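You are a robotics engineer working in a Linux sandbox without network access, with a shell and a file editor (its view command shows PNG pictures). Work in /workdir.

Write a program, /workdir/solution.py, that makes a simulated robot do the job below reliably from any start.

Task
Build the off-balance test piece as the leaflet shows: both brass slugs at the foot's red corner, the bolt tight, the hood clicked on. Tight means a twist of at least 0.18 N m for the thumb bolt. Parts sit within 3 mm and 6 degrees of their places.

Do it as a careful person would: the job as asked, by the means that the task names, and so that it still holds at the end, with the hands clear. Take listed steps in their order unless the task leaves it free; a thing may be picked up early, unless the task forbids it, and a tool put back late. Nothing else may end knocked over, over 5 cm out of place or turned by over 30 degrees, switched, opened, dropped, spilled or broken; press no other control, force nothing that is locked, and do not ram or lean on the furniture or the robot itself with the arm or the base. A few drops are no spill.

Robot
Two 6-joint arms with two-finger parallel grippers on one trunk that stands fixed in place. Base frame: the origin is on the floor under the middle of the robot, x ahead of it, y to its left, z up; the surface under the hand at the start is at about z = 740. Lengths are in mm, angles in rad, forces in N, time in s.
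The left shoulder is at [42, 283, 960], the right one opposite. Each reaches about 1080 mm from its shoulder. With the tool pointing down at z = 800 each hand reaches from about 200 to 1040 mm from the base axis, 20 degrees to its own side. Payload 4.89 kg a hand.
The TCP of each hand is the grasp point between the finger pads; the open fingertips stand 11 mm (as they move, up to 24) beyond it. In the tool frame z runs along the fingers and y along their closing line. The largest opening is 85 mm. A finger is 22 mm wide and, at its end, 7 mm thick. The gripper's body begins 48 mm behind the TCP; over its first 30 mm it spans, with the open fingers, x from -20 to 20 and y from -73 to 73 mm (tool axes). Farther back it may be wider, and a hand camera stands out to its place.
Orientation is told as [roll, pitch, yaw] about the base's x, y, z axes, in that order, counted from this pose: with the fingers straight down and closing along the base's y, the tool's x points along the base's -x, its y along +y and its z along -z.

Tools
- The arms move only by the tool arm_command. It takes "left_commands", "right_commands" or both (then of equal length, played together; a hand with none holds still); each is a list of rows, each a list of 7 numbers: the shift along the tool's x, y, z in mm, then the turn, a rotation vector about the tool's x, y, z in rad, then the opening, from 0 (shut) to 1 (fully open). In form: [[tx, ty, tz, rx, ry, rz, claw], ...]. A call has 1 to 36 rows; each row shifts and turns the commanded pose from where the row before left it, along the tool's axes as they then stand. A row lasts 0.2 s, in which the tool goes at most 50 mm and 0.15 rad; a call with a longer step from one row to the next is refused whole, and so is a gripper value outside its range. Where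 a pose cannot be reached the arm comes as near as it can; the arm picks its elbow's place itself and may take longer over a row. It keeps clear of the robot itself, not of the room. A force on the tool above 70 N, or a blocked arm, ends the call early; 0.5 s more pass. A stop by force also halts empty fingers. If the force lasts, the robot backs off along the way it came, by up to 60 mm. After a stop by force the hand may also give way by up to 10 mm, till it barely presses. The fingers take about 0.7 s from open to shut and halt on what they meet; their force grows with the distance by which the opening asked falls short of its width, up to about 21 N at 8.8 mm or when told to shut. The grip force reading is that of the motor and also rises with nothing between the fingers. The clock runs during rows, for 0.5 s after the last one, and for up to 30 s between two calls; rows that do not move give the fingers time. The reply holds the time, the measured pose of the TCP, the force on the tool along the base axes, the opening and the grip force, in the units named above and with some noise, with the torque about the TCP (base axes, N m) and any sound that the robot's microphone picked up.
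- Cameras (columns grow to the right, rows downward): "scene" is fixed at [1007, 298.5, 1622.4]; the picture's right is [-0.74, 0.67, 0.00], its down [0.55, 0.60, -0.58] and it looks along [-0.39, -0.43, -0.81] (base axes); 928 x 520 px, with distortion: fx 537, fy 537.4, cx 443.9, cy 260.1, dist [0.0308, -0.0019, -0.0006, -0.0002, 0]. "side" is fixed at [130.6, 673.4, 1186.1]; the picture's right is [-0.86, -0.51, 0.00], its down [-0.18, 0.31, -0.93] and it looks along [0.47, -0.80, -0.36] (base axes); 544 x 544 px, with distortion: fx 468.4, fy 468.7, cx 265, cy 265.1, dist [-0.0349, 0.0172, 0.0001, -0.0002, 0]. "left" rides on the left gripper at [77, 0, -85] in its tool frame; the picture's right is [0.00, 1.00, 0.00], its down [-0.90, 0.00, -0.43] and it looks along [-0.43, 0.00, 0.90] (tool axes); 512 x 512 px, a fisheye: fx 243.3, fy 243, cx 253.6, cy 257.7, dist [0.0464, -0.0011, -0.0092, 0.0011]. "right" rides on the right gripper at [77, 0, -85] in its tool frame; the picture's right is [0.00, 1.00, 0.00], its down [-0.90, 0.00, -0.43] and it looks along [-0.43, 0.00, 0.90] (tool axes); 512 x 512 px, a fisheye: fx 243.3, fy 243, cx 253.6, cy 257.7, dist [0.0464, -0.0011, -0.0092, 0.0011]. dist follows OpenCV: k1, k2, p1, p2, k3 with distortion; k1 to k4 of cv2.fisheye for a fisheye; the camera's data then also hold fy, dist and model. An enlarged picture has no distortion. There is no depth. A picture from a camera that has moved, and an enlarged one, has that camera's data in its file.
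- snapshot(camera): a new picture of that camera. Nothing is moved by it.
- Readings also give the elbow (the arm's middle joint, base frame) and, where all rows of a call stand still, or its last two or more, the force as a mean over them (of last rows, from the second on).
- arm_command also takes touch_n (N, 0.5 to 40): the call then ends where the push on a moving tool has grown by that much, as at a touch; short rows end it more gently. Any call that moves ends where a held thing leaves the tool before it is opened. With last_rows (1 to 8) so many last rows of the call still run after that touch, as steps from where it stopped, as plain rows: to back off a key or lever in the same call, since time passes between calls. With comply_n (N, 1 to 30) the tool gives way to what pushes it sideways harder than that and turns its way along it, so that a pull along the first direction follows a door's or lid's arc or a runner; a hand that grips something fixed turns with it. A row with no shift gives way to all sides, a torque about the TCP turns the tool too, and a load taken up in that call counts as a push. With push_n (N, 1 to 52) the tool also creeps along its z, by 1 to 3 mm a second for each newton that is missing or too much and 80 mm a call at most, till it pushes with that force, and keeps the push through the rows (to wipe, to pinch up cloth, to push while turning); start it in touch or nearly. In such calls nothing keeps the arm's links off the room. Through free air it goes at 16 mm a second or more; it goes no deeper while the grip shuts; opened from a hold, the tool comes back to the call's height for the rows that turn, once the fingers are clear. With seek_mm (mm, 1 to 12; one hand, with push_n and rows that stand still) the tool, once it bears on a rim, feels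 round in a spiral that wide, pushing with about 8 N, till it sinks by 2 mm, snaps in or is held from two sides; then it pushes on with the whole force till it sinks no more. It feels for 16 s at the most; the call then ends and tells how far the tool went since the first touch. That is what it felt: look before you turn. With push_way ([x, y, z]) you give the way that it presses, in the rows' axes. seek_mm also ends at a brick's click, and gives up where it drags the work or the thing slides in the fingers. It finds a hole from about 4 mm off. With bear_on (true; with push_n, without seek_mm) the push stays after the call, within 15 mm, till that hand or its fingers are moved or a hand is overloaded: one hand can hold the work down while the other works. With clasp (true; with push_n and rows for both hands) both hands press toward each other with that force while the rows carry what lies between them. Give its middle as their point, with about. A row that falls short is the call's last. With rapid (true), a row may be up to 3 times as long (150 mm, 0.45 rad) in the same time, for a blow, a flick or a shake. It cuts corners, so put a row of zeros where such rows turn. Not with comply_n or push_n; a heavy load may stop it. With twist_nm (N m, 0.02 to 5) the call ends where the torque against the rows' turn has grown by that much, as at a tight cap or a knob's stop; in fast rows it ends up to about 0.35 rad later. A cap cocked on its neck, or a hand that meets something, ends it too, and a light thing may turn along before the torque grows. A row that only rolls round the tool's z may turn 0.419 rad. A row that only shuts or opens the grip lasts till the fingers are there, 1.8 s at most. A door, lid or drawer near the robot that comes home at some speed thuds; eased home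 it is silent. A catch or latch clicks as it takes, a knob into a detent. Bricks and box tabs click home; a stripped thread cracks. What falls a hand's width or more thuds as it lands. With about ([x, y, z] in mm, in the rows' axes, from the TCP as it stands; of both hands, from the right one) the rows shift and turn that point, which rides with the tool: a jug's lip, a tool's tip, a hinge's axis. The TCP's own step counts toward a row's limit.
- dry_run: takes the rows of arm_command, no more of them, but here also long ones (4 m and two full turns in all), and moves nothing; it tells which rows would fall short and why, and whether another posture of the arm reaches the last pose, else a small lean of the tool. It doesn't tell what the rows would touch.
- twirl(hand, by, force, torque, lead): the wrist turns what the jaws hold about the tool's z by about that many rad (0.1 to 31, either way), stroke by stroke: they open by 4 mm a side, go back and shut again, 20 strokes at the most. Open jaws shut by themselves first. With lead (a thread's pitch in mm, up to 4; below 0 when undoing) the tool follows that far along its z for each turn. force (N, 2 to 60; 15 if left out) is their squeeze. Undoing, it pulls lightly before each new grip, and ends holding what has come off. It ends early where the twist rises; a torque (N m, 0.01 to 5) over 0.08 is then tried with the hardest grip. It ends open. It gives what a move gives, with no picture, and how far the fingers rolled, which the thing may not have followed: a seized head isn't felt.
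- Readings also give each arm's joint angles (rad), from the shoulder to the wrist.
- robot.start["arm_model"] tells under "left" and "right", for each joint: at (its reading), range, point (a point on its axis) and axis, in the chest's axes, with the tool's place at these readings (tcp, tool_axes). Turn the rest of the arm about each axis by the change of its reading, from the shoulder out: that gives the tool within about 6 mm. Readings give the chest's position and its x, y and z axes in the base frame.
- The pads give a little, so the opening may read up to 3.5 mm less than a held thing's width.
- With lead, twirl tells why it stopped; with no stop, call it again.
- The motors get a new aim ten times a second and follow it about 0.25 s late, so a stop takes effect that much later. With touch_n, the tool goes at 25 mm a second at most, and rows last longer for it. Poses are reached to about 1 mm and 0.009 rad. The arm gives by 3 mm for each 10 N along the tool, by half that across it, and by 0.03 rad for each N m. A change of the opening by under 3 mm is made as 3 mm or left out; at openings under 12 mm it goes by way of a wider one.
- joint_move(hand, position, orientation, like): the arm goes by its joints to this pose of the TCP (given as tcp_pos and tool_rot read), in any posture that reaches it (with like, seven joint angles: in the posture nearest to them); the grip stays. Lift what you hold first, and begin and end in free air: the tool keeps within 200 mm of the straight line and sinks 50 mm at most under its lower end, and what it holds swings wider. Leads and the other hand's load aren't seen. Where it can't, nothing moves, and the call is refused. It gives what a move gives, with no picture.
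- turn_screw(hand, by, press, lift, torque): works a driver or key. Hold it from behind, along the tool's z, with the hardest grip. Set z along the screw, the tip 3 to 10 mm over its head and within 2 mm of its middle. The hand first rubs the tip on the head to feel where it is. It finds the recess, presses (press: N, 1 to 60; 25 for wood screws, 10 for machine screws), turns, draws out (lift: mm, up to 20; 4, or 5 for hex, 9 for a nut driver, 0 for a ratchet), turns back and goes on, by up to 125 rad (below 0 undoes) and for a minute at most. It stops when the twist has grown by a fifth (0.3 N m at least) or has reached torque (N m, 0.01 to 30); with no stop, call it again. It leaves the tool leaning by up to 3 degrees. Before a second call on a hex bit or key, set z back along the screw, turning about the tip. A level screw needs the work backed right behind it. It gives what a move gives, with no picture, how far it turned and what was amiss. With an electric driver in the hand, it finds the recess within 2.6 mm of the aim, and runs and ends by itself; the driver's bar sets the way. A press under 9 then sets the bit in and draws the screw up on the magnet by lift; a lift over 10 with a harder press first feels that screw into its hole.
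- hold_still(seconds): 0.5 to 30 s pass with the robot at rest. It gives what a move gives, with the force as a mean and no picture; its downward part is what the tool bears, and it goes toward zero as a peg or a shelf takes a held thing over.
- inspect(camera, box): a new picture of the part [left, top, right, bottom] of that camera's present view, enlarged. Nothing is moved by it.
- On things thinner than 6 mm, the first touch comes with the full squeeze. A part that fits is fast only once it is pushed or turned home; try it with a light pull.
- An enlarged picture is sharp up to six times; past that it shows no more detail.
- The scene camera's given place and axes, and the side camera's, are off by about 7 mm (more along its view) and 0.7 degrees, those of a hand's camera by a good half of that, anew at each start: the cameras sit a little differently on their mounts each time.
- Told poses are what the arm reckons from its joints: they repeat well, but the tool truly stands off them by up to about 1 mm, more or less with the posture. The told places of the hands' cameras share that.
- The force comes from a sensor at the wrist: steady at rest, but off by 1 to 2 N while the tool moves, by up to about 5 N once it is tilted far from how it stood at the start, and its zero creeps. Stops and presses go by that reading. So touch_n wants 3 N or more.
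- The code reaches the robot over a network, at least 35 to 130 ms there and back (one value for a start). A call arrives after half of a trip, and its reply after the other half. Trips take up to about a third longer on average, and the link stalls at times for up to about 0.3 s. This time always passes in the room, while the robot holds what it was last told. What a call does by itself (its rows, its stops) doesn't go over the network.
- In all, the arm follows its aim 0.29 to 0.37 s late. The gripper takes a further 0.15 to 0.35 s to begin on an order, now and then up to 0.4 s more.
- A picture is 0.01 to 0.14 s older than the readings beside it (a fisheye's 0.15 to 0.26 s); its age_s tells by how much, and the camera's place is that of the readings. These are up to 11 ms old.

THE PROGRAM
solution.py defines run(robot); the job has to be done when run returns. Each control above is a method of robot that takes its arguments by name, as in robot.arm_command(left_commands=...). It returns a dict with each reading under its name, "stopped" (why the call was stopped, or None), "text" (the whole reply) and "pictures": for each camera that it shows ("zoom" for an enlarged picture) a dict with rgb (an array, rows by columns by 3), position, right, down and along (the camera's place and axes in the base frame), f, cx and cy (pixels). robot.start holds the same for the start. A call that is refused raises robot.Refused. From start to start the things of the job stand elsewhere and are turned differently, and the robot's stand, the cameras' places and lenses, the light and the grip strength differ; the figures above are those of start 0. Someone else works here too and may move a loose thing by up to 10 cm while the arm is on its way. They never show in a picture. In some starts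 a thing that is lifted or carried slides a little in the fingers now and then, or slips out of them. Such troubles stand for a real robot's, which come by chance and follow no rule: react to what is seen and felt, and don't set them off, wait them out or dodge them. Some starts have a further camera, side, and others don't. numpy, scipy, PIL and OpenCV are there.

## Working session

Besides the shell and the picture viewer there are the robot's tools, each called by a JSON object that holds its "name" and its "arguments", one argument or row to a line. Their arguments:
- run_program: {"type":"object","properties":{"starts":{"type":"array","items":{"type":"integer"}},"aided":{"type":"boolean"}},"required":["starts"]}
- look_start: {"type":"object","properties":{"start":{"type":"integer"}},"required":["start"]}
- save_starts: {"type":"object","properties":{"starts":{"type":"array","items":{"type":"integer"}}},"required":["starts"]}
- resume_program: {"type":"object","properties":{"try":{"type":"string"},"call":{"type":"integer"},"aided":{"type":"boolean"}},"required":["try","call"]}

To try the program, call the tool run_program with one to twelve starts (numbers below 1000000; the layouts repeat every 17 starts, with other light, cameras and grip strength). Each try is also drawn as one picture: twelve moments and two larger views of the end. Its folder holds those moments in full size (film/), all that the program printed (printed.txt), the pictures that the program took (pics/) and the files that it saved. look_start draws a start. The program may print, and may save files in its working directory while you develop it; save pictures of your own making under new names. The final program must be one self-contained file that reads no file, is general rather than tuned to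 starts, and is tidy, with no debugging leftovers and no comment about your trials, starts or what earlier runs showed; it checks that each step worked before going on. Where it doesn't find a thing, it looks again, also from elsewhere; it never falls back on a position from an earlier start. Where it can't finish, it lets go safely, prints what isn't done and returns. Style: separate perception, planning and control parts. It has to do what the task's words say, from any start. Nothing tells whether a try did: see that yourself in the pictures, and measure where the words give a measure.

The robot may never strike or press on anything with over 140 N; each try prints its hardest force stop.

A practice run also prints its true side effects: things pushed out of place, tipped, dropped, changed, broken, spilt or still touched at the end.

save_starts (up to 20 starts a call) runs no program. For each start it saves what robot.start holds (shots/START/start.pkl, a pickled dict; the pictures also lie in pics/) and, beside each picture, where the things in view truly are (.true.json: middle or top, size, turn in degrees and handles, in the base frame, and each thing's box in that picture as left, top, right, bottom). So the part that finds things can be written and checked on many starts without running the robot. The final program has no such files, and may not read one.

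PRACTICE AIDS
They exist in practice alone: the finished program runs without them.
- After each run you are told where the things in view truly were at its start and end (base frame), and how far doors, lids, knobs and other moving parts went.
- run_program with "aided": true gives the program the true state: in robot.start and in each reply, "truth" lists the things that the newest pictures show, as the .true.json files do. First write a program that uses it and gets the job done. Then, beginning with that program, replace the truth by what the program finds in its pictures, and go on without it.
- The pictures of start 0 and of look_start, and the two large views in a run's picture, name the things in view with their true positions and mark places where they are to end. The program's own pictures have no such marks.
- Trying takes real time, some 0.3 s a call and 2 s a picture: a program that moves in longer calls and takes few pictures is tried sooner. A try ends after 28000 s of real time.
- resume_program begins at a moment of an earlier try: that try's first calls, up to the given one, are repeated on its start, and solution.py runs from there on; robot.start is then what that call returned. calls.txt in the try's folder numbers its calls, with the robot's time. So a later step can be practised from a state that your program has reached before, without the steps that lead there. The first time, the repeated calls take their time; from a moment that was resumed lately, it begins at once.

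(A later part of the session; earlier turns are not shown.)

```bash
cd /workdir && cat src/30_perception.py
```

```text
# ======================================================================================================================
# Perception
# ======================================================================================================================

RESTING = (20, 20, 0.05, 0.001, 0.001, 0.3)     # how far a fit may go along and about the axes of its frame
SEATED = (3, 3, 5, 0.05, 0.05, 0.3)
UNSURE = (10, 10, 5, 0.2, 0.2, 0.3)
CLOSE = (1.5, 1, 0.6, 0.4, 0.25, 0.25)          # how far from a good guess edges are looked for, round by round
FINE = 256                                      # steps to a grey level in blurred pictures


@dataclass
class Mount:
    """What a hand's readings have to be corrected by: the camera's seat, and the arm's offset over the table."""
    seat: np.ndarray = field(default_factory=pose)
    offset: np.ndarray = field(default_factory=lambda: np.zeros(3))


def colour_map(image, scale):
    """The colours that each pixel may count as, judged against the table round it. The scale is in pixels per mm."""
    small = cv2.resize(image, (64, 64), interpolation=cv2.INTER_AREA)
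    tinge, brightness = np.ptp(small, axis=2) / (small.max(2) + 1), small.mean(2)
    plain = (tinge <= max(0.25, np.percentile(tinge, 20))) & (brightness > 0.5 * np.percentile(brightness, 70))
    grey = np.median(small[plain] if plain.any() else small.reshape(-1, 3), axis=0) + 1
    light = np.uint8(np.where(plain, 100 * (small / grey).mean(2), 100).clip(40, 250))
    light = cv2.medianBlur(np.pad(light, 32, 'reflect'), min(63, int(9 * scale) * 2 + 1))[32:-32, 32:-32]
    hue, tint, value = cv2.split(cv2.cvtColor(image / grey, cv2.COLOR_RGB2HSV))
    value = value / cv2.resize(np.float32(light) / 100, value.shape[::-1])

    def hued(low, high, least):
        return ((hue - low) % 360 < high - low) & (tint > least) & (tint * value > 0.08)

    tests = {SEEN: True, GREY: (tint < 0.22) & (value > 0.5), PALE: (tint < 0.4) & (value > 0.62),
             WHITE: (tint < 0.3) & (value > 1.1), DARK: (value < 0.68) & (tint * value < 0.14),
             RED: hued(-15, 11, 0.35), ORANGE: hued(9, 27, 0.55), WOOD: hued(22, 46, 0.2) & (tint < 0.6),
             GOLD: hued(28, 52, 0.55), YELLOW: hued(46, 66, np.where(value > 1.7, 0.15, 0.45)),
             GREEN: hued(90, 165, 0.2), BLUE: hued(195, 240, 0.3)}
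    return sum(colour * passed for colour, passed in tests.items()).astype(np.uint16)


def edge_map(image, scale):
    """Near each crisp edge, a vector of length up to 1 with twice the angle of the edge's normal."""
    shrink = min(1.0, 1.4 / scale)
    small = cv2.GaussianBlur(cv2.resize(image, None, fx=shrink, fy=shrink, interpolation=cv2.INTER_AREA), (0, 0), 0.7)
    dx, dy = (cv2.Sobel(small, -1, *order, scale=1 / 8) for order in ((1, 0), (0, 1)))
    xx, yy, xy = (dx * dx).mean(2), (dy * dy).mean(2), (dx * dy).mean(2)
    steep, angle = np.sqrt(xx + yy), np.arctan2(2 * xy, xx - yy)
    rows, columns = np.float32(np.indices(steep.shape))

    def beside(step):
        return [cv2.remap(steep, columns + k * np.cos(angle / 2), rows + k * np.sin(angle / 2), cv2.INTER_LINEAR)
                for k in (-step, step)]

    crisp = np.maximum(steep - np.mean(beside(2.5), axis=0), 0) ** 2 * (steep >= np.max(beside(1), axis=0))
    strength = crisp / (crisp + 1.2)
    vectors = cv2.GaussianBlur(np.dstack([np.cos(angle), np.sin(angle)]) * strength[..., None], (0, 0), 1.2) * 3.2
    return cv2.split(cv2.resize(vectors / np.maximum(norm(vectors, axis=2, keepdims=True), 1), image.shape[1::-1]))


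class View:
    """An enlarged picture of a hand's camera. Its subject is about `depth` away."""

    def __init__(self, picture, mount, opening, depth):
        axes = np.array([picture['right'], picture['down'], picture['along']]).T
        self.told = pose(picture['position'], Rotation.from_matrix(axes).as_rotvec())
        self.mount, self.focal = mount, float(picture['f'])
        self.centre = np.float32([picture['cx'], picture['cy']])
        self.fingers = [solid.placed(self.told @ inv(CAMERA)) for solid in finger_solids(opening)]
        image, self.scale = np.float32(picture['rgb']), self.focal / depth
        self.sharp, self.soft = (np.uint16(cv2.GaussianBlur(image, (0, 0), blur) * FINE)
                                 for blur in (0.9, max(0.9, 0.4 * self.scale)))
        self.slopes = edge_map(image, self.scale)
        self.colours = colour_map(cv2.GaussianBlur(image, (0, 0), 0.5 * self.scale), self.scale)
        self.colours[np.hypot(*self.slopes) > 0.6] |= EDGE
        self.colours[[0, -1]] = self.colours[:, [0, -1]] = 0
        self.mask_fingers()

    def mask_fingers(self):
        self.colours[self.outline([solid.placed(shift(*self.mount.offset)) for solid in self.fingers], 3)] = 0

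    @property
    def frame(self):
        return shift(*self.mount.offset) @ self.told @ self.mount.seat

    @property
    def eye(self):
        return self.frame[:3, 3]

    def project(self, points):
        """The columns and rows at which points are seen."""
        into = inv(self.frame)
        x, y, z = np.float32(into[:3, :3] @ points.T + into[:3, 3:])
        return self.focal * np.array([x, y]) / np.maximum(z, 1) + self.centre[:, None]

    def pixel(self, columns, rows):
        """Flat indices of the nearest pixels; what is out of the picture falls on its border, which is not SEEN."""
        height, width = self.colours.shape
        return (np.clip(rows + 0.5, 0, height - 1).astype(np.int32) * width
                + np.clip(columns + 0.5, 0, width - 1).astype(np.int32))

    def shows(self, points):
        return self.colours.take(self.pixel(*self.project(points))) > 0

    def outline(self, solids, margin):
        """The pixels that solids cover, with a margin."""
        mask = np.zeros(self.colours.shape, np.uint8)
        for solid in solids:
            corners = np.int32(self.project(solid.corners).T.clip(-9000, 9000).copy())
            cv2.fillConvexPoly(mask, cv2.convexHull(corners), 1)
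        return cv2.dilate(mask, np.ones((2 * margin + 1,) * 2)) > 0

    def bare_table(self):
        """The pixels of the largest stretch of plain grey."""
        plain = (self.colours & GREY > 0) & (cv2.dilate(self.colours & EDGE, np.ones((3, 3))) == 0)
        _, labels, stats, _ = cv2.connectedComponentsWithStats(np.uint8(plain), None, 4)
        return labels == 1 + stats[1:, cv2.CC_STAT_AREA].argmax() if len(stats) > 1 else labels > 0

    def in_camera(self, shape, poses):
        """Poses in the camera's frame, round shapes spun with their x to the eye, and the eye in their frames."""
        local = np.float32(inv(self.frame) @ poses)
        eyes = -np.einsum('nji,nj->ni', local[:, :3, :3], local[:, :3, 3])
        if shape.folds == 0:
            off_axis = np.hypot(eyes[:, :1], eyes[:, 1:2]) + 1e-6
            cos, sin = (eyes[:, :2] / off_axis).T[..., None]
            x, y = local[:, :, 0], local[:, :, 1]
            local[:, :, 0], local[:, :, 1] = cos * x + sin * y, cos * y - sin * x
            eyes[:, :1], eyes[:, 1] = off_axis, 0
        return local, eyes

    def unhidden(self, shape, local, points, others):
        """Which points of a shape, posed in the camera's frame, are hidden neither by it nor by others."""
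        placed = self.frame @ local
        points, eye = apply(placed, points), self.eye
        solids = [solid.placed(placed) for solid in shape.solids] + self.fingers + list(others)
        return ~np.any([solid.hides(eye, points) for solid in solids], axis=0)

    def rate(self, shape, poses, samples=None, others=None):
        """For each pose: how well its edges, skin and marks agree with the picture, and the weight of each verdict."""
        local, eyes = self.in_camera(shape, poses)
        axes = np.ascontiguousarray(local[:, :3].transpose(1, 2, 0))

        def look_up(rows, normals, least):
            x, y, z = rows[:, :3] @ axes[:, :3] + axes[:, 3:]
            z = np.maximum(z, 1)
            x, y = x / z, y / z
            index = self.pixel(self.focal * x + self.centre[0], self.focal * y + self.centre[1])
            colours = self.colours.take(index)
            front = np.any([n @ eyes.T - (n * rows[:, :3]).sum(1)[:, None] > least * z for n in normals], axis=0)
            shown = front & (colours > 0)
            if others is not None:
                shown &= self.unhidden(shape, local[0], rows[:, :3], others)[:, None]
            return x, y, index, colours, front, shown

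        edges = shape.edges[:samples]
        x, y, index, _, front, shown = look_up(edges, (edges[:, 6:9], edges[:, 9:]), 0.0)
        tx, ty, tz = edges[:, 3:6] @ axes[:, :3]
        tx, ty = tx - x * tz, ty - y * tz
        length = np.sqrt(tx * tx + ty * ty) + 1e-6
        along = ((ty * ty - tx * tx) * self.slopes[0].take(index) - 2 * tx * ty * self.slopes[1].take(index)) / length
        verdicts = [((along * shown).sum(0), (length * shown).sum(0), (length * front).sum(0))]
        for rows, least in ((shape.skin[:samples and samples // 2], 0.25), (shape.marks[:samples and 0], 0.12)):
            *_, colours, front, shown = look_up(rows, (rows[:, 3:6],), least)
            wanted = np.uint16(rows[:, 6:])
            if (wanted == WHITE).any():     # white only looks white where the light falls on it from above
                wanted = np.where((wanted == WHITE) & (rows[:, 3:6] @ poses[:, 2, :3].T < 0.7), PALE, wanted)
            verdicts.append((((colours & wanted > 0) & shown).sum(0), shown.sum(0), front.sum(0)))
        hits, shown, front = np.float32(verdicts).transpose(1, 0, 2)
        return hits / (shown + 1e-6), (shown / (front + 1e-6)) ** 2

    def visible_edges(self, shape, placed, others):
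        """Points and tangents of the edges that the camera sees, in its frame."""
        (local,), (eye,) = self.in_camera(shape, placed[None])
        edges = shape.edges
        sight = eye - edges[:, :3]
        front = np.maximum((edges[:, 6:9] * sight).sum(1), (edges[:, 9:] * sight).sum(1)) > 0.02 * norm(eye)
        edges = edges[front & self.unhidden(shape, local, edges[:, :3], others)]
        return apply(local, edges[:, :3]), edges[:, 3:6] @ local[:3, :3].T

    def match(self, shape, placed, others, reach):
        """Visible edge points in the camera's frame, the image normals there, how many pixels along these the nearest
        clear edges lie (within about `reach` mm), and the width of that search in pixels."""
        points, tangents = self.visible_edges(shape, placed, others)
        flat = points[:, :2] / points[:, 2:]
        pixels, runs = self.focal * flat + self.centre, tangents[:, :2] - flat * tangents[:, 2:]
        inside = (pixels > 4) & (pixels < np.array(self.colours.shape[::-1]) - 5)
        keep = inside.all(1) & (norm(runs, axis=1) > 0.25)
        if keep.sum() < 8:
            return None
        points, pixels, runs = points[keep], pixels[keep], runs[keep] / norm(runs[keep], axis=1)[:, None]
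        normals = np.c_[-runs[:, 1], runs[:, 0]]
        scale = self.focal / np.median(points[:, 2])
        window = max(1.2, reach * scale)
        image, step = (self.soft, max(0.5, scale / 4)) if reach > 1 else (self.sharp, 0.5)
        offsets = step * np.arange(-int(2 * window / step) - 3, int(2 * window / step) + 4)
        across = pixels[:, None] + offsets[:, None] * normals[:, None]
        profiles = np.mean([cv2.remap(image, np.float32(across + k * scale * runs[:, None]), None, cv2.INTER_LINEAR,
                                      borderMode=cv2.BORDER_REPLICATE) for k in (-0.4, -0.2, 0, 0.2, 0.4)], axis=0)
        steep = norm(profiles[:, 2:] - profiles[:, :-2], axis=2) / FINE
        before, here, after = steep[:, :-2], steep[:, 1:-1], steep[:, 2:]
        appeal = np.sqrt(here) * np.exp(-0.5 * (offsets[2:-2] / window) ** 2)
        appeal[(here <= before) | (here < after) | (here < 1.5)] = 0
        found = np.flatnonzero(appeal.max(1) > 0)
        peak = appeal[found].argmax(1)
        before, here, after = before[found, peak], here[found, peak], after[found, peak]
        misses = offsets[2:-2][peak] + 0.5 * step * (before - after) / (before - 2 * here + after)
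        return points[found], normals[found], misses, window

    def leverage(self, points, normals, frame):
        """How far points (in the camera's frame) move along image normals as they shift and turn in a frame."""
        pull = np.c_[normals, -(normals * points[:, :2]).sum(1) / points[:, 2]] * self.focal / points[:, 2:]
        into = inv(frame) @ self.frame
        pull = pull @ into[:3, :3].T
        return np.c_[pull, np.cross(apply(into, points), pull)]


def best(found):
    """The pair of rating and pose with the highest rating."""
    return max(found, key=lambda pair: pair[0])


def rate(shape, poses, views, samples=None, others=None):
    """How well each pose agrees with all the pictures that show it: 0 to 1 for its edges, its skin and its marks."""
    sums, weights = np.zeros((2, 3, len(poses)))
    middles = poses[:, :3, :3] @ shape.middle + poses[:, :3, 3]
    for view in views:
        shown = np.flatnonzero(view.shows(middles))
        for start in range(0, len(shown), 1500):
            some = shown[start:start + 1500]
            verdicts, trust = view.rate(shape, poses[some], samples, others)
            sums[:, some] += verdicts * trust
            weights[:, some] += trust
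    return (sums + [[0], [0.025], [0.05]]) / (weights + [[0.05 * min(len(views), 6)], [0.05], [0.05]])


def score(shape, poses, views, samples=None, others=None):
    edges, skin, marks = rate(shape, poses, views, samples, others)
    return edges * skin * (0.5 + 0.5 * marks)


def close_score(shape, placed, views, others):
    """The score for pictures from close by, where edges tell much and the hand's shadow spoils the colours."""
    edges, skin, marks = rate(shape, placed[None], views, others=others)[:, 0]
    return edges * min(1.0, 2.5 * skin) * (0.5 + 0.5 * marks)


def solve(rows, misses, windows, gone, leeway):
    """A robust least-squares step, held back by the leeway of each unknown, of which `gone` is already used."""
    stiffness = np.diag(1 / np.square(leeway))
    step = np.zeros(len(leeway))
    for _ in range(4):
        weights = 1 / (1 + (2.5 * (misses - rows @ step) / windows) ** 2) / (3 + windows) ** 2
        weighted = rows.T * weights
        step = np.linalg.solve(weighted @ rows + stiffness, weighted @ misses - stiffness @ gone)
    return step


def fit(shape, guess, views, others=(), leeway=RESTING, frame=None, reaches=(2.5, 1.5, 1, 0.6, 0.4, 0.25)):
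    """The pose near a guess whose edges lie best on those in the pictures."""
    frame = pose(apply(guess, shape.middle)) if frame is None else frame
    views = [view for view in views if view.shows(apply(guess, shape.corners)).any()]
    placed, gone = guess, np.zeros(6)
    for reach in reaches:
        rows = [np.zeros((0, 8))]
        for view in views:
            if found := view.match(shape, placed, others, reach):
< truncated lines 267-290 >
...um(self.heights, solid.corners[:, 2].max(), out=self.heights, where=cover > 0)
            for socket in thing.shape.sockets if with_sockets else ():
                floor = apply(thing.pose, socket)
                cv2.circle(self.heights, self.cells(floor).tolist(), 5, floor[2], -1)
        return self

    def cells(self, points):
        """(column, row) of the cells under points."""
        cells = (points[..., 1::-1] - self.CORNER[::-1]) / self.CELL
        return np.int32(cells.round().clip(0, np.array(self.SHAPE[::-1]) - 1))

    def under(self, points):
        cells = self.cells(points)
        return self.heights[cells[..., 1], cells[..., 0]]

    def grown(self, margin):
        rounds = 1 + int(margin / 16)
        disc = cv2.getStructuringElement(cv2.MORPH_ELLIPSE, (2 * round(margin / self.CELL / rounds) + 1,) * 2)
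        return Relief(cv2.dilate(self.heights, disc, iterations=rounds))

    def settle(self, shape, turn, places):
        """Poses of a shape, turned as given, that rests on this relief with its clue over each of the places."""
        offset = turn[:3, 2] * shape.clue[0]
        corners = apply(turn, shape.corners) - (*offset[:2], 0)
        corners = corners[corners[:, 2] < corners[:, 2].min() + (12 if turn[2, 2] ** 2 < 0.999 else 1)]
        poses = np.tile(turn, (len(places), 1, 1))
        poses[:, :2, 3] = places - offset[:2]
        poses[:, 2, 3] = (self.under(places[:, None] + 0.9 * corners[:, :2]) - corners[:, 2]).max(1)
        return poses


def patch(middle, radius, pitch=2.0):
    offsets = grid(*[np.arange(-(radius // pitch), radius // pitch + 1) * pitch] * 2)
    return offsets[norm(offsets, axis=1) <= radius] + middle[:2]


def attitudes(shape, tilt):
    """The ways that a shape with this tilt can be turned, close enough together for the edge map."""
    level, lying = tilt in (0, 180), tilt == 90
    arm = norm(apply(lean(tilt * DEG), shape.corners - (0, 0, shape.clue[0]))[:, :2], axis=1).max()
    if level:
        span = 0 if shape.folds == 0 else 180 if shape.folds == 2 else 60
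    else:
        span = 180 if lying and shape.reversible else 360
    headings = np.linspace(0, span * DEG, max(1, round(span * DEG * arm / 4)), endpoint=False)
    spins = (0,) if level or shape.folds == 0 else (30,) if lying else (0, 30)
    return [spin(heading) @ lean(tilt * DEG) @ spin(angle * DEG) for heading in headings for angle in spins]


def clued(shape, points, views):
    """Which points have the shape's telltale colour close by, in most of the pictures that show them."""
    _, colour, within = shape.clue
    votes = np.zeros(len(points))
    for view in views:
        verdicts = np.where(cv2.distanceTransform(np.uint8(view.colours & colour == 0), cv2.DIST_L2, 3)
                            <= within * view.scale, 1.1, -1.0) * (view.colours > 0)
        votes += verdicts.take(view.pixel(*view.project(points)))
    return votes > 0


def shortlist(shape, batches, views, count, apart=8):
    """The few poses, some way apart, that agree best with the pictures."""
    poses, ratings = np.zeros((0, 4, 4)), np.zeros(0)
    for batch in batches:
        poses, ratings = np.concatenate([poses, batch]), np.r_[ratings, score(shape, batch, views, 28)]
        keep = np.argsort(-ratings)[:3000]
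        poses, ratings = poses[keep], ratings[keep]
    poses, chosen = poses[np.argsort(-score(shape, poses, views, 110))[:300]], []
    while len(poses) and len(chosen) < count:
        chosen.append(poses[0])
        poses = poses[norm((poses - poses[0])[:, :3] @ np.r_[shape.middle, 1], axis=1) > apart]
    return chosen


def refine(shape, guess, views, others):
    """A guess fitted to the pictures, with its corners and ends told apart, and its score.

    It keeps its height and tilt, unless several pictures show that it leans on something."""
    def judge(placed):
        return score(shape, placed[None], views, others=others)[0]

    placed = fit(shape, guess, views, others)
    if shape.folds in (1, 3, 6):
        kept, flipped = (max((end @ spin(k * 60 * DEG) for k in range(6 // shape.folds)), key=judge)
                         for end in (placed, placed @ shape.flip))
        wrong_end = 180 in shape.odd_tilts and judge(flipped) > 1.05 * judge(kept)
        placed = fit(shape, flipped if wrong_end else kept, views, others)
    found = [(judge(placed), placed)]
    if len(views) > 1:
        leaning = fit(shape, placed, views, others, UNSURE)
        rise = (apply(leaning, shape.corners) - apply(placed, shape.corners))[:, 2]
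        if rise.max() > 2.5 and apply(leaning, shape.corners)[:, 2].min() > TABLE - 2:
            found.append((judge(leaning) - 0.05, leaning))
    return best(found)


def search(shape, views, places, tilts, floor, others=(), count=1):
    """The likeliest poses of a shape that rests on the floor over some of the places, as (score, pose), best first."""
    found = []
    for tilt in tilts:
        turns = attitudes(shape, tilt)
        height = turns[0][2, 2] * shape.clue[0] - apply(turns[0], shape.corners)[:, 2].min()
        likely = places[clued(shape, np.c_[places, floor.under(places) + height], views)]
        if len(likely):
            groups = np.array_split(turns, min(len(turns), 1 + len(turns) * len(likely) // 30000))
            batches = (np.concatenate([floor.settle(shape, turn, likely) for turn in group]) for group in groups)
            found += [refine(shape, guess, views, others) for guess in shortlist(shape, batches, views, count)]
    return sorted(found, key=lambda item: -item[0])


def spot_foot(view, places):
    """The score and the pose of the foot in its nest over one of the places, going by a single picture."""
    places = places[view.shows(np.c_[places, np.full(len(places), FOOT_LEVEL + FOOT.height)])]
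    return (search(FOOT, [view], places, (0,), Relief(FOOT_LEVEL), count=2) + [(0.0, None)])[0]


def sightings_of(foot, views):
    """The views that show the foot near a pose, each with the pose that it seems to have there."""
    sightings = []
    for view in views:
        if view.shows(apply(foot, FOOT.corners)).all():
            rating, seeming = spot_foot(view, patch(foot[:3, 3], 26, 1.5))
            if rating > 0.35:
                turns = [seeming @ spin(k * 60 * DEG) for k in range(6)]
                sightings.append((view, max(turns, key=lambda turned: turned[:3, 0] @ foot[:3, 0])))
    return sightings


def calibrate(foot, sightings):
    """Corrects the hands' mounts so that all sightings show the foot in one place, and returns that pose."""
    mounts = list({id(view.mount): view.mount for view, _ in sightings}.values())
    targets = [view.project(apply(seeming, FOOT.corners)) for view, seeming in sightings]
    leeway = np.r_[30, 30, 0.01, 1e-4, 1e-4, 0.3, np.tile([4, 4, 7, 0.012, 0.012, 0.012, 0.7, 0.7, 1.5], len(mounts))]
    gone = np.zeros(len(leeway))
    for reach in (None, None, None, 1.0, 0.6, 0.4, 0.25, 0.25):
        frame, rows = pose(foot[:3, 3]), []
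        for (view, _), target in zip(sightings, targets):
            if reach:
                found = view.match(FOOT, foot, (), reach)
            else:
                corners = apply(foot, FOOT.corners)
                found = (np.tile(apply(inv(view.frame), corners), (2, 1)), np.repeat(np.eye(2), len(corners), axis=0),
                         (target - view.project(corners)).ravel(), 6 * view.scale + 20 * (not gone.any()))
            if found:
                points, normals, misses, window = found
                row, first = np.zeros((len(misses), len(leeway))), 6 + 9 * [id(m) for m in mounts].index(id(view.mount))
                row[:, :6] = view.leverage(points, normals, frame)
                row[:, first:first + 6] = -view.leverage(points, normals, view.frame)
                row[:, first + 6:first + 9] = -row[:, :3]
                rows.append(np.c_[row, misses, np.full(len(misses), window)])
        rows = np.vstack(rows)
        step = solve(rows[:, :-2], rows[:, -2], rows[:, -1], gone, leeway)
        foot, gone = frame @ pose(step[:3], step[3:6]) @ inv(frame) @ foot, gone + step
        for mount, change in zip(mounts, step[6:].reshape(-1, 9)):
            mount.seat, mount.offset = mount.seat @ pose(change[:3], change[3:6]), mount.offset + change[6:]
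    return foot


def measure_grasp(shape, tool, grasp, view):
    """The pose of a held part. It may have slid along the pads or turned about their closing line, and the bolt, whose
    head is short, may also be cocked toward one pad."""
    frame = tool @ shift(z=finger_length(grasp.width) - 6)
    held = inv(frame) @ tool @ inv(grasp.tool)
    slides = grid(np.arange(-8, 8.1), np.arange(-8, 20.1), np.arange(-24, 24.1, 2) * DEG)
    changes = np.tile(np.eye(4), (len(slides), 1, 1))
    changes[:, [0, 2], 3] = slides[:, :2]
    changes[:, :3, :3] = Rotation.from_rotvec(slides[:, 2:] * (0, 1, 0)).as_matrix()
    found = []
    for cock in np.arange(-6, 6.1) * DEG if shape is BOLT else (0,):
        poses = frame @ changes @ pose(turn=cock * np.cross((0, 1, 0), held[:3, 2])) @ held
        edges = np.concatenate([view.rate(shape, some, 150)[0][0] for some in np.array_split(poses, 8)])
        ratings = edges - 0.06 * np.sqrt(abs(slides / (2, 10, 0.05)).sum(1) + abs(cock) / 0.05)
        found.append((ratings.max(), poses[ratings.argmax()]))
    return fit(shape, best(found)[1], [view], (), (0.8, 0.3, 1.5, 0.01, 0.03, 0.01), frame, CLOSE)


def widened(mask, margin):
    """A mask over the bench's grid, grown by a margin, or shrunk by a negative one."""
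    if margin < 0:
        return ~widened(~mask, -margin)
    return cv2.distanceTransform(np.uint8(~mask), cv2.DIST_L2, 5) * Relief.CELL <= margin


@dataclass(eq=False)
class Thing:
    shape: Shape
    pose: np.ndarray
    loose: bool = True

    @property
    def solids(self):
        return [solid.placed(self.pose) for solid in self.shape.solids]

    @property
    def middle(self):
        return apply(self.pose, self.shape.middle)

    def overlaps(self, other):
        points = apply(self.pose, 0.6 * (np.vstack([self.shape.corners, self.shape.middle]) - self.shape.middle)
                       + self.shape.middle)
        return any(solid.distance(points).min() < -2 for solid in other.solids)


class Bench:
    """What stands where: the known things, the bare table, and clutter, which is whatever else hides the table."""
    CONVINCING = 0.24

    def __init__(self):
        self.things, self.disproved = [], []
        self.bare = np.zeros(Relief.SHAPE, bool)
        self.clutter = Relief()

    def loose(self, shape):
        return [thing for thing in self.things if thing.loose and thing.shape is shape]

    def solids(self, without=None):
        return [solid for thing in self.things if thing is not without for solid in thing.solids]

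    def floor(self):
        """What a loose thing can rest on."""
        return Relief().add([thing for thing in self.things if not thing.loose], with_sockets=True)

    def skyline(self, without=None):
        return Relief(self.clutter.heights).add([thing for thing in self.things if thing is not without])

    def ceiling(self, without=None):
        """What the hands travel over. It allows for loose things that have been moved since they were seen."""
        loose = Relief().add(thing for thing in self.things if thing.loose and thing is not without)
        return Relief(np.maximum(self.skyline(without).grown(24).heights, loose.grown(100).heights) + 18)

    def missing(self, shape):
        return shape.count - sum(thing.shape is shape for thing in self.things)

    def disprove(self, thing):
        self.things.remove(thing)
        self.disproved.append(thing)

    def map_table(self, views):
        points = np.c_[Relief.places(np.ones(Relief.SHAPE)), np.full(self.bare.size, TABLE)]
        bare, hidden = np.zeros((2, self.bare.size), bool)
        for view in views:
            index = view.pixel(*view.project(points))
            bare |= view.bare_table().take(index)
            hidden |= view.colours.take(index) > 0
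        self.bare = bare.reshape(Relief.SHAPE) | self.bare & ~hidden.reshape(Relief.SHAPE)

    def table_top(self):
        """The bare table together with the gaps that things on it leave."""
        return widened(widened(self.bare, 85), -97)

    def map_clutter(self):
        """Takes clutter to rise steeply from its rim, as the leaflet does, and to go on behind the table."""
        area = np.zeros(Relief.SHAPE, np.uint8)
        cv2.fillConvexPoly(area, cv2.convexHull(cv2.findNonZero(np.uint8(self.bare))), 1)
        area = widened(np.maximum.accumulate(area, axis=0) > 0, -20)
        known = widened(Relief().add(self.things).heights > TABLE, 10)
        rest = area & ~known & ~widened(self.bare, 2)
        rest = widened(widened(rest, -11), 13)
        behind = np.minimum.accumulate(rest[::-1], axis=0)[::-1].cumsum(axis=0)
        inward = np.maximum(cv2.distanceTransform(np.uint8(rest), cv2.DIST_L2, 5), behind) * Relief.CELL
        self.clutter = Relief(TABLE + rest * np.minimum(20 + 2.2 * inward, 280))

    def add_missing(self, shape, views, area, tilts):
        missing = self.missing(shape)
        if missing <= 0:
            return
        places = Relief.places(area & (Relief().add(thing for thing in self.things if thing.loose).heights == TABLE))
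        if shape.size > 60:
            places = places[(places % 4 == 0).all(1)]
        found = []
        for rating, placed in search(shape, views, places, tilts, self.floor(), self.solids(), missing + 4):
            thing = Thing(shape, placed, loose=shape in PARTS)
            doubts = sum(old.shape is shape and norm(old.middle - thing.middle) < 8 for old in self.disproved)
            found.append((rating - 0.12 * doubts, thing))
        for rating, thing in sorted(found, key=lambda item: -item[0]):
            rivals = [other for other in self.things if other.loose or not other.shape.sockets or shape.folds]
            if missing and rating > self.CONVINCING and not any(thing.overlaps(other) for other in rivals):
                self.things.append(thing)
                missing -= 1

    def take_stock(self, views, fallen=()):
        """Checks the loose things that the pictures show, and looks for those that are missing."""
        self.map_table(views)
        for thing in [thing for thing in self.things if thing.loose]:
            showing = [view for view in views if view.shows(thing.middle[None])[0]]
            if showing:
                rating, thing.pose = refine(thing.shape, thing.pose, showing, self.solids(thing))
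                if rating < self.CONVINCING:
                    self.things.remove(thing)
        area = self.table_top()
        for shape in (RACK, STAND):
            self.add_missing(shape, views, area, shape.tilts)
        for shape in PARTS:
            self.add_missing(shape, views, area, shape.tilts + shape.odd_tilts * (shape in fallen))
        self.map_clutter()
```

```bash
cd /workdir && sed -n 262,295p src/30_perception.py; cat src/40_planning.py
```

```text
    placed, gone = guess, np.zeros(6)
    for reach in reaches:
        rows = [np.zeros((0, 8))]
        for view in views:
            if found := view.match(shape, placed, others, reach):
                points, normals, misses, window = found
                rows.append(np.c_[view.leverage(points, normals, frame), misses, np.full(len(misses), window)])
        rows = np.vstack(rows)
        step = solve(rows[:, :6], rows[:, 6], rows[:, 7], gone, leeway)
        placed, gone = frame @ pose(step[:3], step[3:]) @ inv(frame) @ placed, gone + step
    return placed


class Relief:
    """Heights on a grid over the bench."""
    CORNER, CELL, SHAPE = np.array([100.0, -900.0]), 2.0, (600, 900)

    def __init__(self, heights=TABLE):
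        self.heights = np.zeros(self.SHAPE, np.float32) + np.float32(heights)

    @classmethod
    def places(cls, mask):
        return np.argwhere(mask) * cls.CELL + cls.CORNER

    def add(self, things, with_sockets=False):
        for thing in things:
            for solid in thing.solids:
                cover = cv2.fillConvexPoly(np.zeros(self.SHAPE, np.uint8), cv2.convexHull(self.cells(solid.corners)), 1)
                np.maximum(self.heights, solid.corners[:, 2].max(), out=self.heights, where=cover > 0)
            for socket in thing.shape.sockets if with_sockets else ():
                floor = apply(thing.pose, socket)
                cv2.circle(self.heights, self.cells(floor).tolist(), 5, floor[2], -1)
        return self



# ======================================================================================================================
# Planning
# ======================================================================================================================

STEEPEST = 62 * DEG     # the tool never leans farther than this
PAD_REACH = 4.0         # how far the fingertips go past the point that they hold
PLAY = 13.0             # how much wider than a part the fingers open
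STAND_OFF = 45.0        # how far over its grasp the hand looks at a part
REGRASP = 10.0          # the cost of putting a part down and taking it again


class Arm:
    """The kinematics of one arm, which keeps the posture that it starts in."""

    def __init__(self, side, start):
        model = start['arm_model'][side]
        chest, self.tool = pose(start['chest position']), pose(model['tcp'])
        chest[:3, :3], self.tool[:3, :3] = np.transpose(start['chest axes']), np.transpose(model['tool_axes'])
        used = np.ptp(model['range'], axis=1) > 0
        self.home, self.ranges, points, axes = (np.array(model[key])[used] for key in ('at', 'range', 'point', 'axis'))
        self.tool, self.points = chest @ self.tool, apply(chest, points)
        self.axes = axes @ chest[:3, :3].T / norm(axes, axis=1)[:, None]
        self.sense = -np.sign(self.axes[-1] @ self.tool[:3, 2])
        self.side, self.outward = side, np.sign(self.points[0, 1])

    def forward(self, angles):
        """For sets of the first five angles: the tool's poses, and the joints' points and axes."""
        turns, shifts = np.tile(np.eye(3), (len(angles), 1, 1)), np.zeros((len(angles), 3))
        points, axes = [], []
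        for point, axis, change in zip(self.points, self.axes, (angles - self.home[:5]).T):
            points.append(turns @ point + shifts)
            axes.append(turns @ axis)
            turns = turns @ Rotation.from_rotvec(change[:, None] * axis).as_matrix()
            shifts = points[-1] - turns @ point
        tools = np.tile(np.eye(4), (len(angles), 1, 1))
        tools[:, :3] = turns @ self.tool[:3]
        tools[:, :3, 3] += shifts
        return tools, np.stack(points + [turns @ self.points[5] + shifts], 1), np.stack(axes, 1)

    def solve(self, goals):
        """For poses of the tool: the strain of reaching them (infinite if out of reach), the last joint's angle
        counted as a turn about the upward direction, and the points of the wrist's joints."""
        angles = np.tile(self.home[:5], (len(goals), 1))
        for _ in range(14):
            tools, points, axes = self.forward(angles)
            miss = np.c_[(goals - tools)[:, :3, 3], 300 * (goals - tools)[:, :3, 2]]
            rates = np.dstack([np.cross(axes, tools[:, None, :3, 3] - points[:, :5]),
                               300 * np.cross(axes, tools[:, None, :3, 2])])
            step = np.linalg.solve(rates @ rates.transpose(0, 2, 1) + 30 * np.eye(5), rates @ miss[..., None])[..., 0]
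            angles += step / np.maximum(1, abs(step).max(1, keepdims=True) / 0.35)
            angles = angles.clip(self.ranges[:5, 0] + 0.2, self.ranges[:5, 1] - 0.2)
        along_x, along_y = np.einsum('nij,ni->jn', tools[:, :3, :2], goals[:, :3, 0])
        twist = wrap(self.sense * self.home[5] - np.arctan2(along_y, along_x))
        inward = -self.outward * goals[:, 1, 3]
        strain = (3 * np.maximum(0, 0.9 - angles[:, 2]) + 2 * np.maximum(0, abs(twist) - 2.3) + 0.05 * twist ** 2
                  + np.maximum(0, inward + 100) / 400)
        reached = (norm(miss, axis=1) < 1) & (abs(twist) < self.ranges[5, 1] - 0.2) & (inward < 330)
        return np.where(reached, strain, np.inf), twist, points[:, 3:]


def raised(frames, height):
    return shift(z=height) @ frames


def withdrawn(tool, distance):
    """The tool moved upward within the plane of its pads, so that they slide clear of what is between them."""
    way = np.array(UP) - tool[2, 1] * tool[:3, 1]
    return pose(distance * way / norm(way)) @ tool


def clearance(frames, points, relief):
    """For each pose, how far the lowest of its points stays above a relief."""
    gaps = []
    for first in range(0, len(frames), 400):
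        some = np.float32(frames[first:first + 400])
        placed = points @ some[:, :3, :3].transpose(0, 2, 1) + some[:, None, :3, 3]
        gaps.append((placed[..., 2] - relief.under(placed)).min(1))
    return np.concatenate(gaps)


class Space:
    """The room that a skyline leaves for hand and wrist."""

    def __init__(self, skyline):
        self.tight, self.near, self.roomy, self.wide = (skyline.grown(margin) for margin in (0, 4, 12, 60))

    def cost(self, arm, tools, width=FULLY_OPEN):
        """How awkward it is to come down to each pose and to open or shut there; infinite if it cannot be done."""
        costs = 6 * (tilt_of(tools) / STEEPEST) ** 2
        costs[(costs > 6) | (abs(tools[:, 2, 1]) > 0.3)] = np.inf
        openings = (width, min(width + PLAY, FULLY_OPEN))
        points = np.unique(np.vstack([hand_points(round(opening)) for opening in openings]), axis=0)
        for relief, penalty in ((self.tight, np.inf), (self.near, 2), (self.roomy, 0.4)):
            if len(left := np.flatnonzero(np.isfinite(costs))):
                costs[left] += np.where(clearance(tools[left], points, relief) < 0.5, penalty, 0)
        for height in (0, 110):
            if len(left := np.flatnonzero(np.isfinite(costs))):
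                strain, _, wrist = arm.solve(raised(tools[left], height))
                costs[left] += np.where((wrist[..., 2] - self.wide.under(wrist)).min(1) > 70, strain / 2, np.inf)
        return costs


@dataclass(eq=False)
class Grasp:
    tool: np.ndarray        # the tool's pose in the part's frame
    width: float
    cost: float = 0.0       # 0 for the grasps that are sure enough to build a part in with


def pinch(point, turn, width, aside=0.0):
    """The tool's pose that holds a point between the ends of its pads."""
    return shift(*point) @ turn @ POINTING_DOWN @ shift(aside, 0, PAD_REACH - finger_length(width))


def grasps(shape):
    """The grasps across a part's sides, across its corners and over its ends, up to turns about its axis.

    A round part is only sure to be placed well if the camera sees it from the side."""
    found = []
    for pitch, aside in grid(np.arange(-180, 180, 15), (0, -7, 7)):
        sure = -60 <= pitch <= -45 if shape is BOLT else -30 <= pitch <= (30 if shape.folds else 0)
        cost = 1.5 * bool(aside) + 0.5 * (not sure)
        for rank, (z, width) in enumerate(shape.holds):
            found.append(Grasp(pinch((0, 0, z), lean(pitch * DEG), width, aside), width, cost + rank))
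            if shape.folds:
                turn, width = spin(30 * DEG) @ lean(pitch * DEG), width / np.cos(30 * DEG)
                found.append(Grasp(pinch((0, 0, z), turn, width, aside), width, cost + 2))
        if shape.height < 40 and pitch % 90 == 0:
            turn = spin(pitch * DEG) @ lean(np.pi / 2) @ spin(np.pi / 2)
            found.append(Grasp(pinch(shape.middle, turn, shape.height, aside), shape.height, cost + 4))
    return found


def equivalents(shape, placed):
    """The poses that describe a part equally well; a round one gets its y level."""
    if shape.folds == 0 and abs(placed[2, 2]) < 0.99:
        placed = placed @ spin(np.arctan2(placed[2, 1], placed[2, 0]))
    return [placed] + [placed @ shape.flip] * shape.reversible


@dataclass(eq=False)
class Transfer:
    """One pick and place: the part's pose before and after, and how it is held."""
    arm: Arm
    start: np.ndarray
    goal: np.ndarray
    grasp: Grasp
    final: bool


class Planner:
    """Finds the best way to bring a thing to its target, or else to a better place and attitude on the table."""

    def __init__(self, bench, thing, tools):
        """`tools` tells for each arm where its tool is now."""
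        self.bench, self.thing, self.shape, self.tools = bench, thing, thing.shape, tools
        self.space = Space(bench.skyline(without=thing))
        self.spins = np.array([spin(a) for a in np.arange(0, 360, 60 if self.shape.folds else 15) * DEG])

    def costs(self, arm, frames, options):
        """The cost of each grasp (rows) on a part in each of some poses (columns)."""
        costs = np.full((len(options), len(frames)), np.inf)
        for width in {grasp.width for grasp in options}:
            rows = [k for k, grasp in enumerate(options) if grasp.width == width]
            tools = np.concatenate([frames @ options[k].tool for k in rows])
            costs[rows] = self.space.cost(arm, tools, width).reshape(len(rows), -1)
        return costs

    def picks(self, options):
        """Each way to pick the thing up: the arm, the thing's pose, the grasps, and their cost at each spin."""
        for arm, now in self.tools.items():
            for start in equivalents(self.shape, self.thing.pose):
                costs = self.costs(arm, start @ self.spins, options)
                for row, grasp in zip(costs, options):
                    tools = start @ self.spins @ grasp.tool
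                    turn = norm(tools[:, :3, :3] - now[:3, :3], axis=(1, 2))
                    way = norm(raised(tools, STAND_OFF)[:, :3, 3] - now[:3, 3], axis=1)
                    row += grasp.cost + 0.1 * turn ** 0.5 + 0.4 * (way > 150) + 4 * ((way > 10) | (turn > 0.2))
                usable = np.flatnonzero(np.isfinite(costs).any(1))
                if len(usable):
                    yield arm, start, [options[k] for k in usable], costs[usable]

    def cheapest(self, options, goals, extra, paired, final):
        """`paired` tells which spins of the grasp go with which goals; `extra` is what each goal costs as such."""
        transfer, least = None, np.inf
        for arm, start, usable, picking in self.picks(options):
            putting = self.costs(arm, goals, usable) + extra
            costs = picking[:, :, None] + putting[:, None] + np.where(paired, 0, np.inf)
            row, turn, goal = np.unravel_index(costs.argmin(), costs.shape)
            if costs.min() < least:
                grasp = Grasp(self.spins[turn] @ usable[row].tool, usable[row].width)
                transfer, least = Transfer(arm, start, goals[goal] @ inv(self.spins[turn]), grasp, final), costs.min()
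        return transfer

    def to_target(self, target):
        steps = np.arange(len(self.spins))
        paired = (steps[:, None] - steps) % (6 // self.shape.folds if self.shape.folds else 1) == 0
        options = [grasp for grasp in grasps(self.shape) if grasp.cost == 0]
        return self.cheapest(options, target @ self.spins, 0, paired, True)

    def free_places(self, count):
        """Places on the bare table, within easy reach, that are roomy and not far from the thing."""
        bare = widened(widened(self.bench.bare, 6), -6) & (self.space.tight.heights == TABLE)
        room = Relief(cv2.distanceTransform(np.uint8(bare), cv2.DIST_L2, 5) * Relief.CELL)
        places = grid(np.arange(440, 800, 10), np.arange(-450, 451, 10))
        places = places[room.under(places) > self.shape.size + 15]
        costs = (norm(places - self.thing.middle[:2], axis=1) / 250
                 + np.maximum(0, self.shape.size + 70 - room.under(places)) / 12)
        places, chosen = places[np.argsort(costs)], []
        while len(places) and len(chosen) < count:
            chosen.append(places[0])
            places = places[norm(places - places[0], axis=1) > 100]
        return chosen

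    def rests(self, place):
        """The poses in which the thing can be left on a place."""
        for tilt in BOLT.tilts if self.shape is BOLT else (0, 90) if self.shape.reversible else (0, 90, 180):
            turn = lean(tilt * DEG) @ spin(30 * DEG if self.shape.folds else 0)
            lowest = apply(turn, self.shape.corners)[:, 2].min()
            level = shift(*-apply(turn, self.shape.middle)[:2], TABLE - lowest) @ turn
            for heading in range(0, 60 if tilt in (0, 180) else 360, 30):
                yield shift(*place) @ spin(heading * DEG) @ level

    def to_table(self, target):
        """The first transfer of the cheapest way that leads to the target by regrasps on the table."""
        rests = [(rank, rest) for rank, place in enumerate(self.free_places(3)) for rest in self.rests(place)]
        if not rests:
            return None
        sixths = self.spins[::len(self.spins) // 6]
        frames = np.array([np.concatenate([same @ sixths for same in equivalents(self.shape, rest)])
                           for _, rest in rests])
        goals, detour = frames.reshape(-1, 4, 4), np.array([REGRASP + 0.7 * rank for rank, _ in rests])
        options = grasps(self.shape)
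        own = np.tile([grasp.cost for grasp in options], len(self.tools))
        holding = np.vstack([self.costs(arm, goals, options) for arm in self.tools])
        holding = holding.reshape(len(own), len(rests), -1).min(2)
        ending = np.vstack([self.costs(arm, target @ self.spins, options) for arm in self.tools]).min(1)
        ending[own > 0] = np.inf
        to_go = np.full(len(rests), np.inf)
        for _ in range(3):
            putting = np.minimum(ending, (holding + to_go).min(1))
            to_go = detour + (holding + (own + putting)[:, None]).min(0)
        return self.cheapest(options, goals, np.repeat(to_go, frames.shape[1]), True, False)


def swing_and_yaw(tool):
    """A tool's orientation as a lean, given as a rotation vector, that follows a turn about the upward direction."""
    axis = np.cross(DOWN, tool[:3, 2])
    swing = axis / np.sinc(tilt_of(tool) / np.pi)
    return swing, turn_of(pose(turn=-swing) @ tool @ POINTING_DOWN)[2]


def route(start, goal, wrist_turn, points, ceiling, pace):
    """Poses, about a row apart, between two poses, raised so that the tool's points stay over a relief.

    Of the two ways round, it takes the one that is nearer to the turn that the wrist has to make."""
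    (swing_a, yaw_a), (swing_b, yaw_b) = swing_and_yaw(start), swing_and_yaw(goal)
    turn = wrist_turn + wrap(yaw_b - yaw_a - wrist_turn)
    count = 2 + int(max(norm((goal - start)[:3, 3]) / pace, np.hypot(turn, norm(swing_b - swing_a)) / 0.135))
    poses = np.array([pose(start[:3, 3] + t * (goal - start)[:3, 3], swing_a + t * (swing_b - swing_a))
                      @ spin(yaw_a + t * turn) @ POINTING_DOWN for t in np.linspace(0, 1, count)])
    heights = maximum_filter1d(poses[:, 2, 3] - clearance(poses, points, ceiling), 5)
    heights = np.minimum(np.maximum.accumulate(heights), np.maximum.accumulate(heights[::-1])[::-1])
    poses[:, 2, 3] = np.maximum(poses[:, 2, 3], heights)
    return list(poses)


def viewpoint(point, yaw, pitch, distance):
    """The tool's pose that puts a point straight ahead of its camera."""
    turn = spin(yaw * DEG) @ lean(pitch * DEG) @ POINTING_DOWN
    return moved_to(turn, point - apply(turn @ CAMERA, (0, 0, distance)))
```

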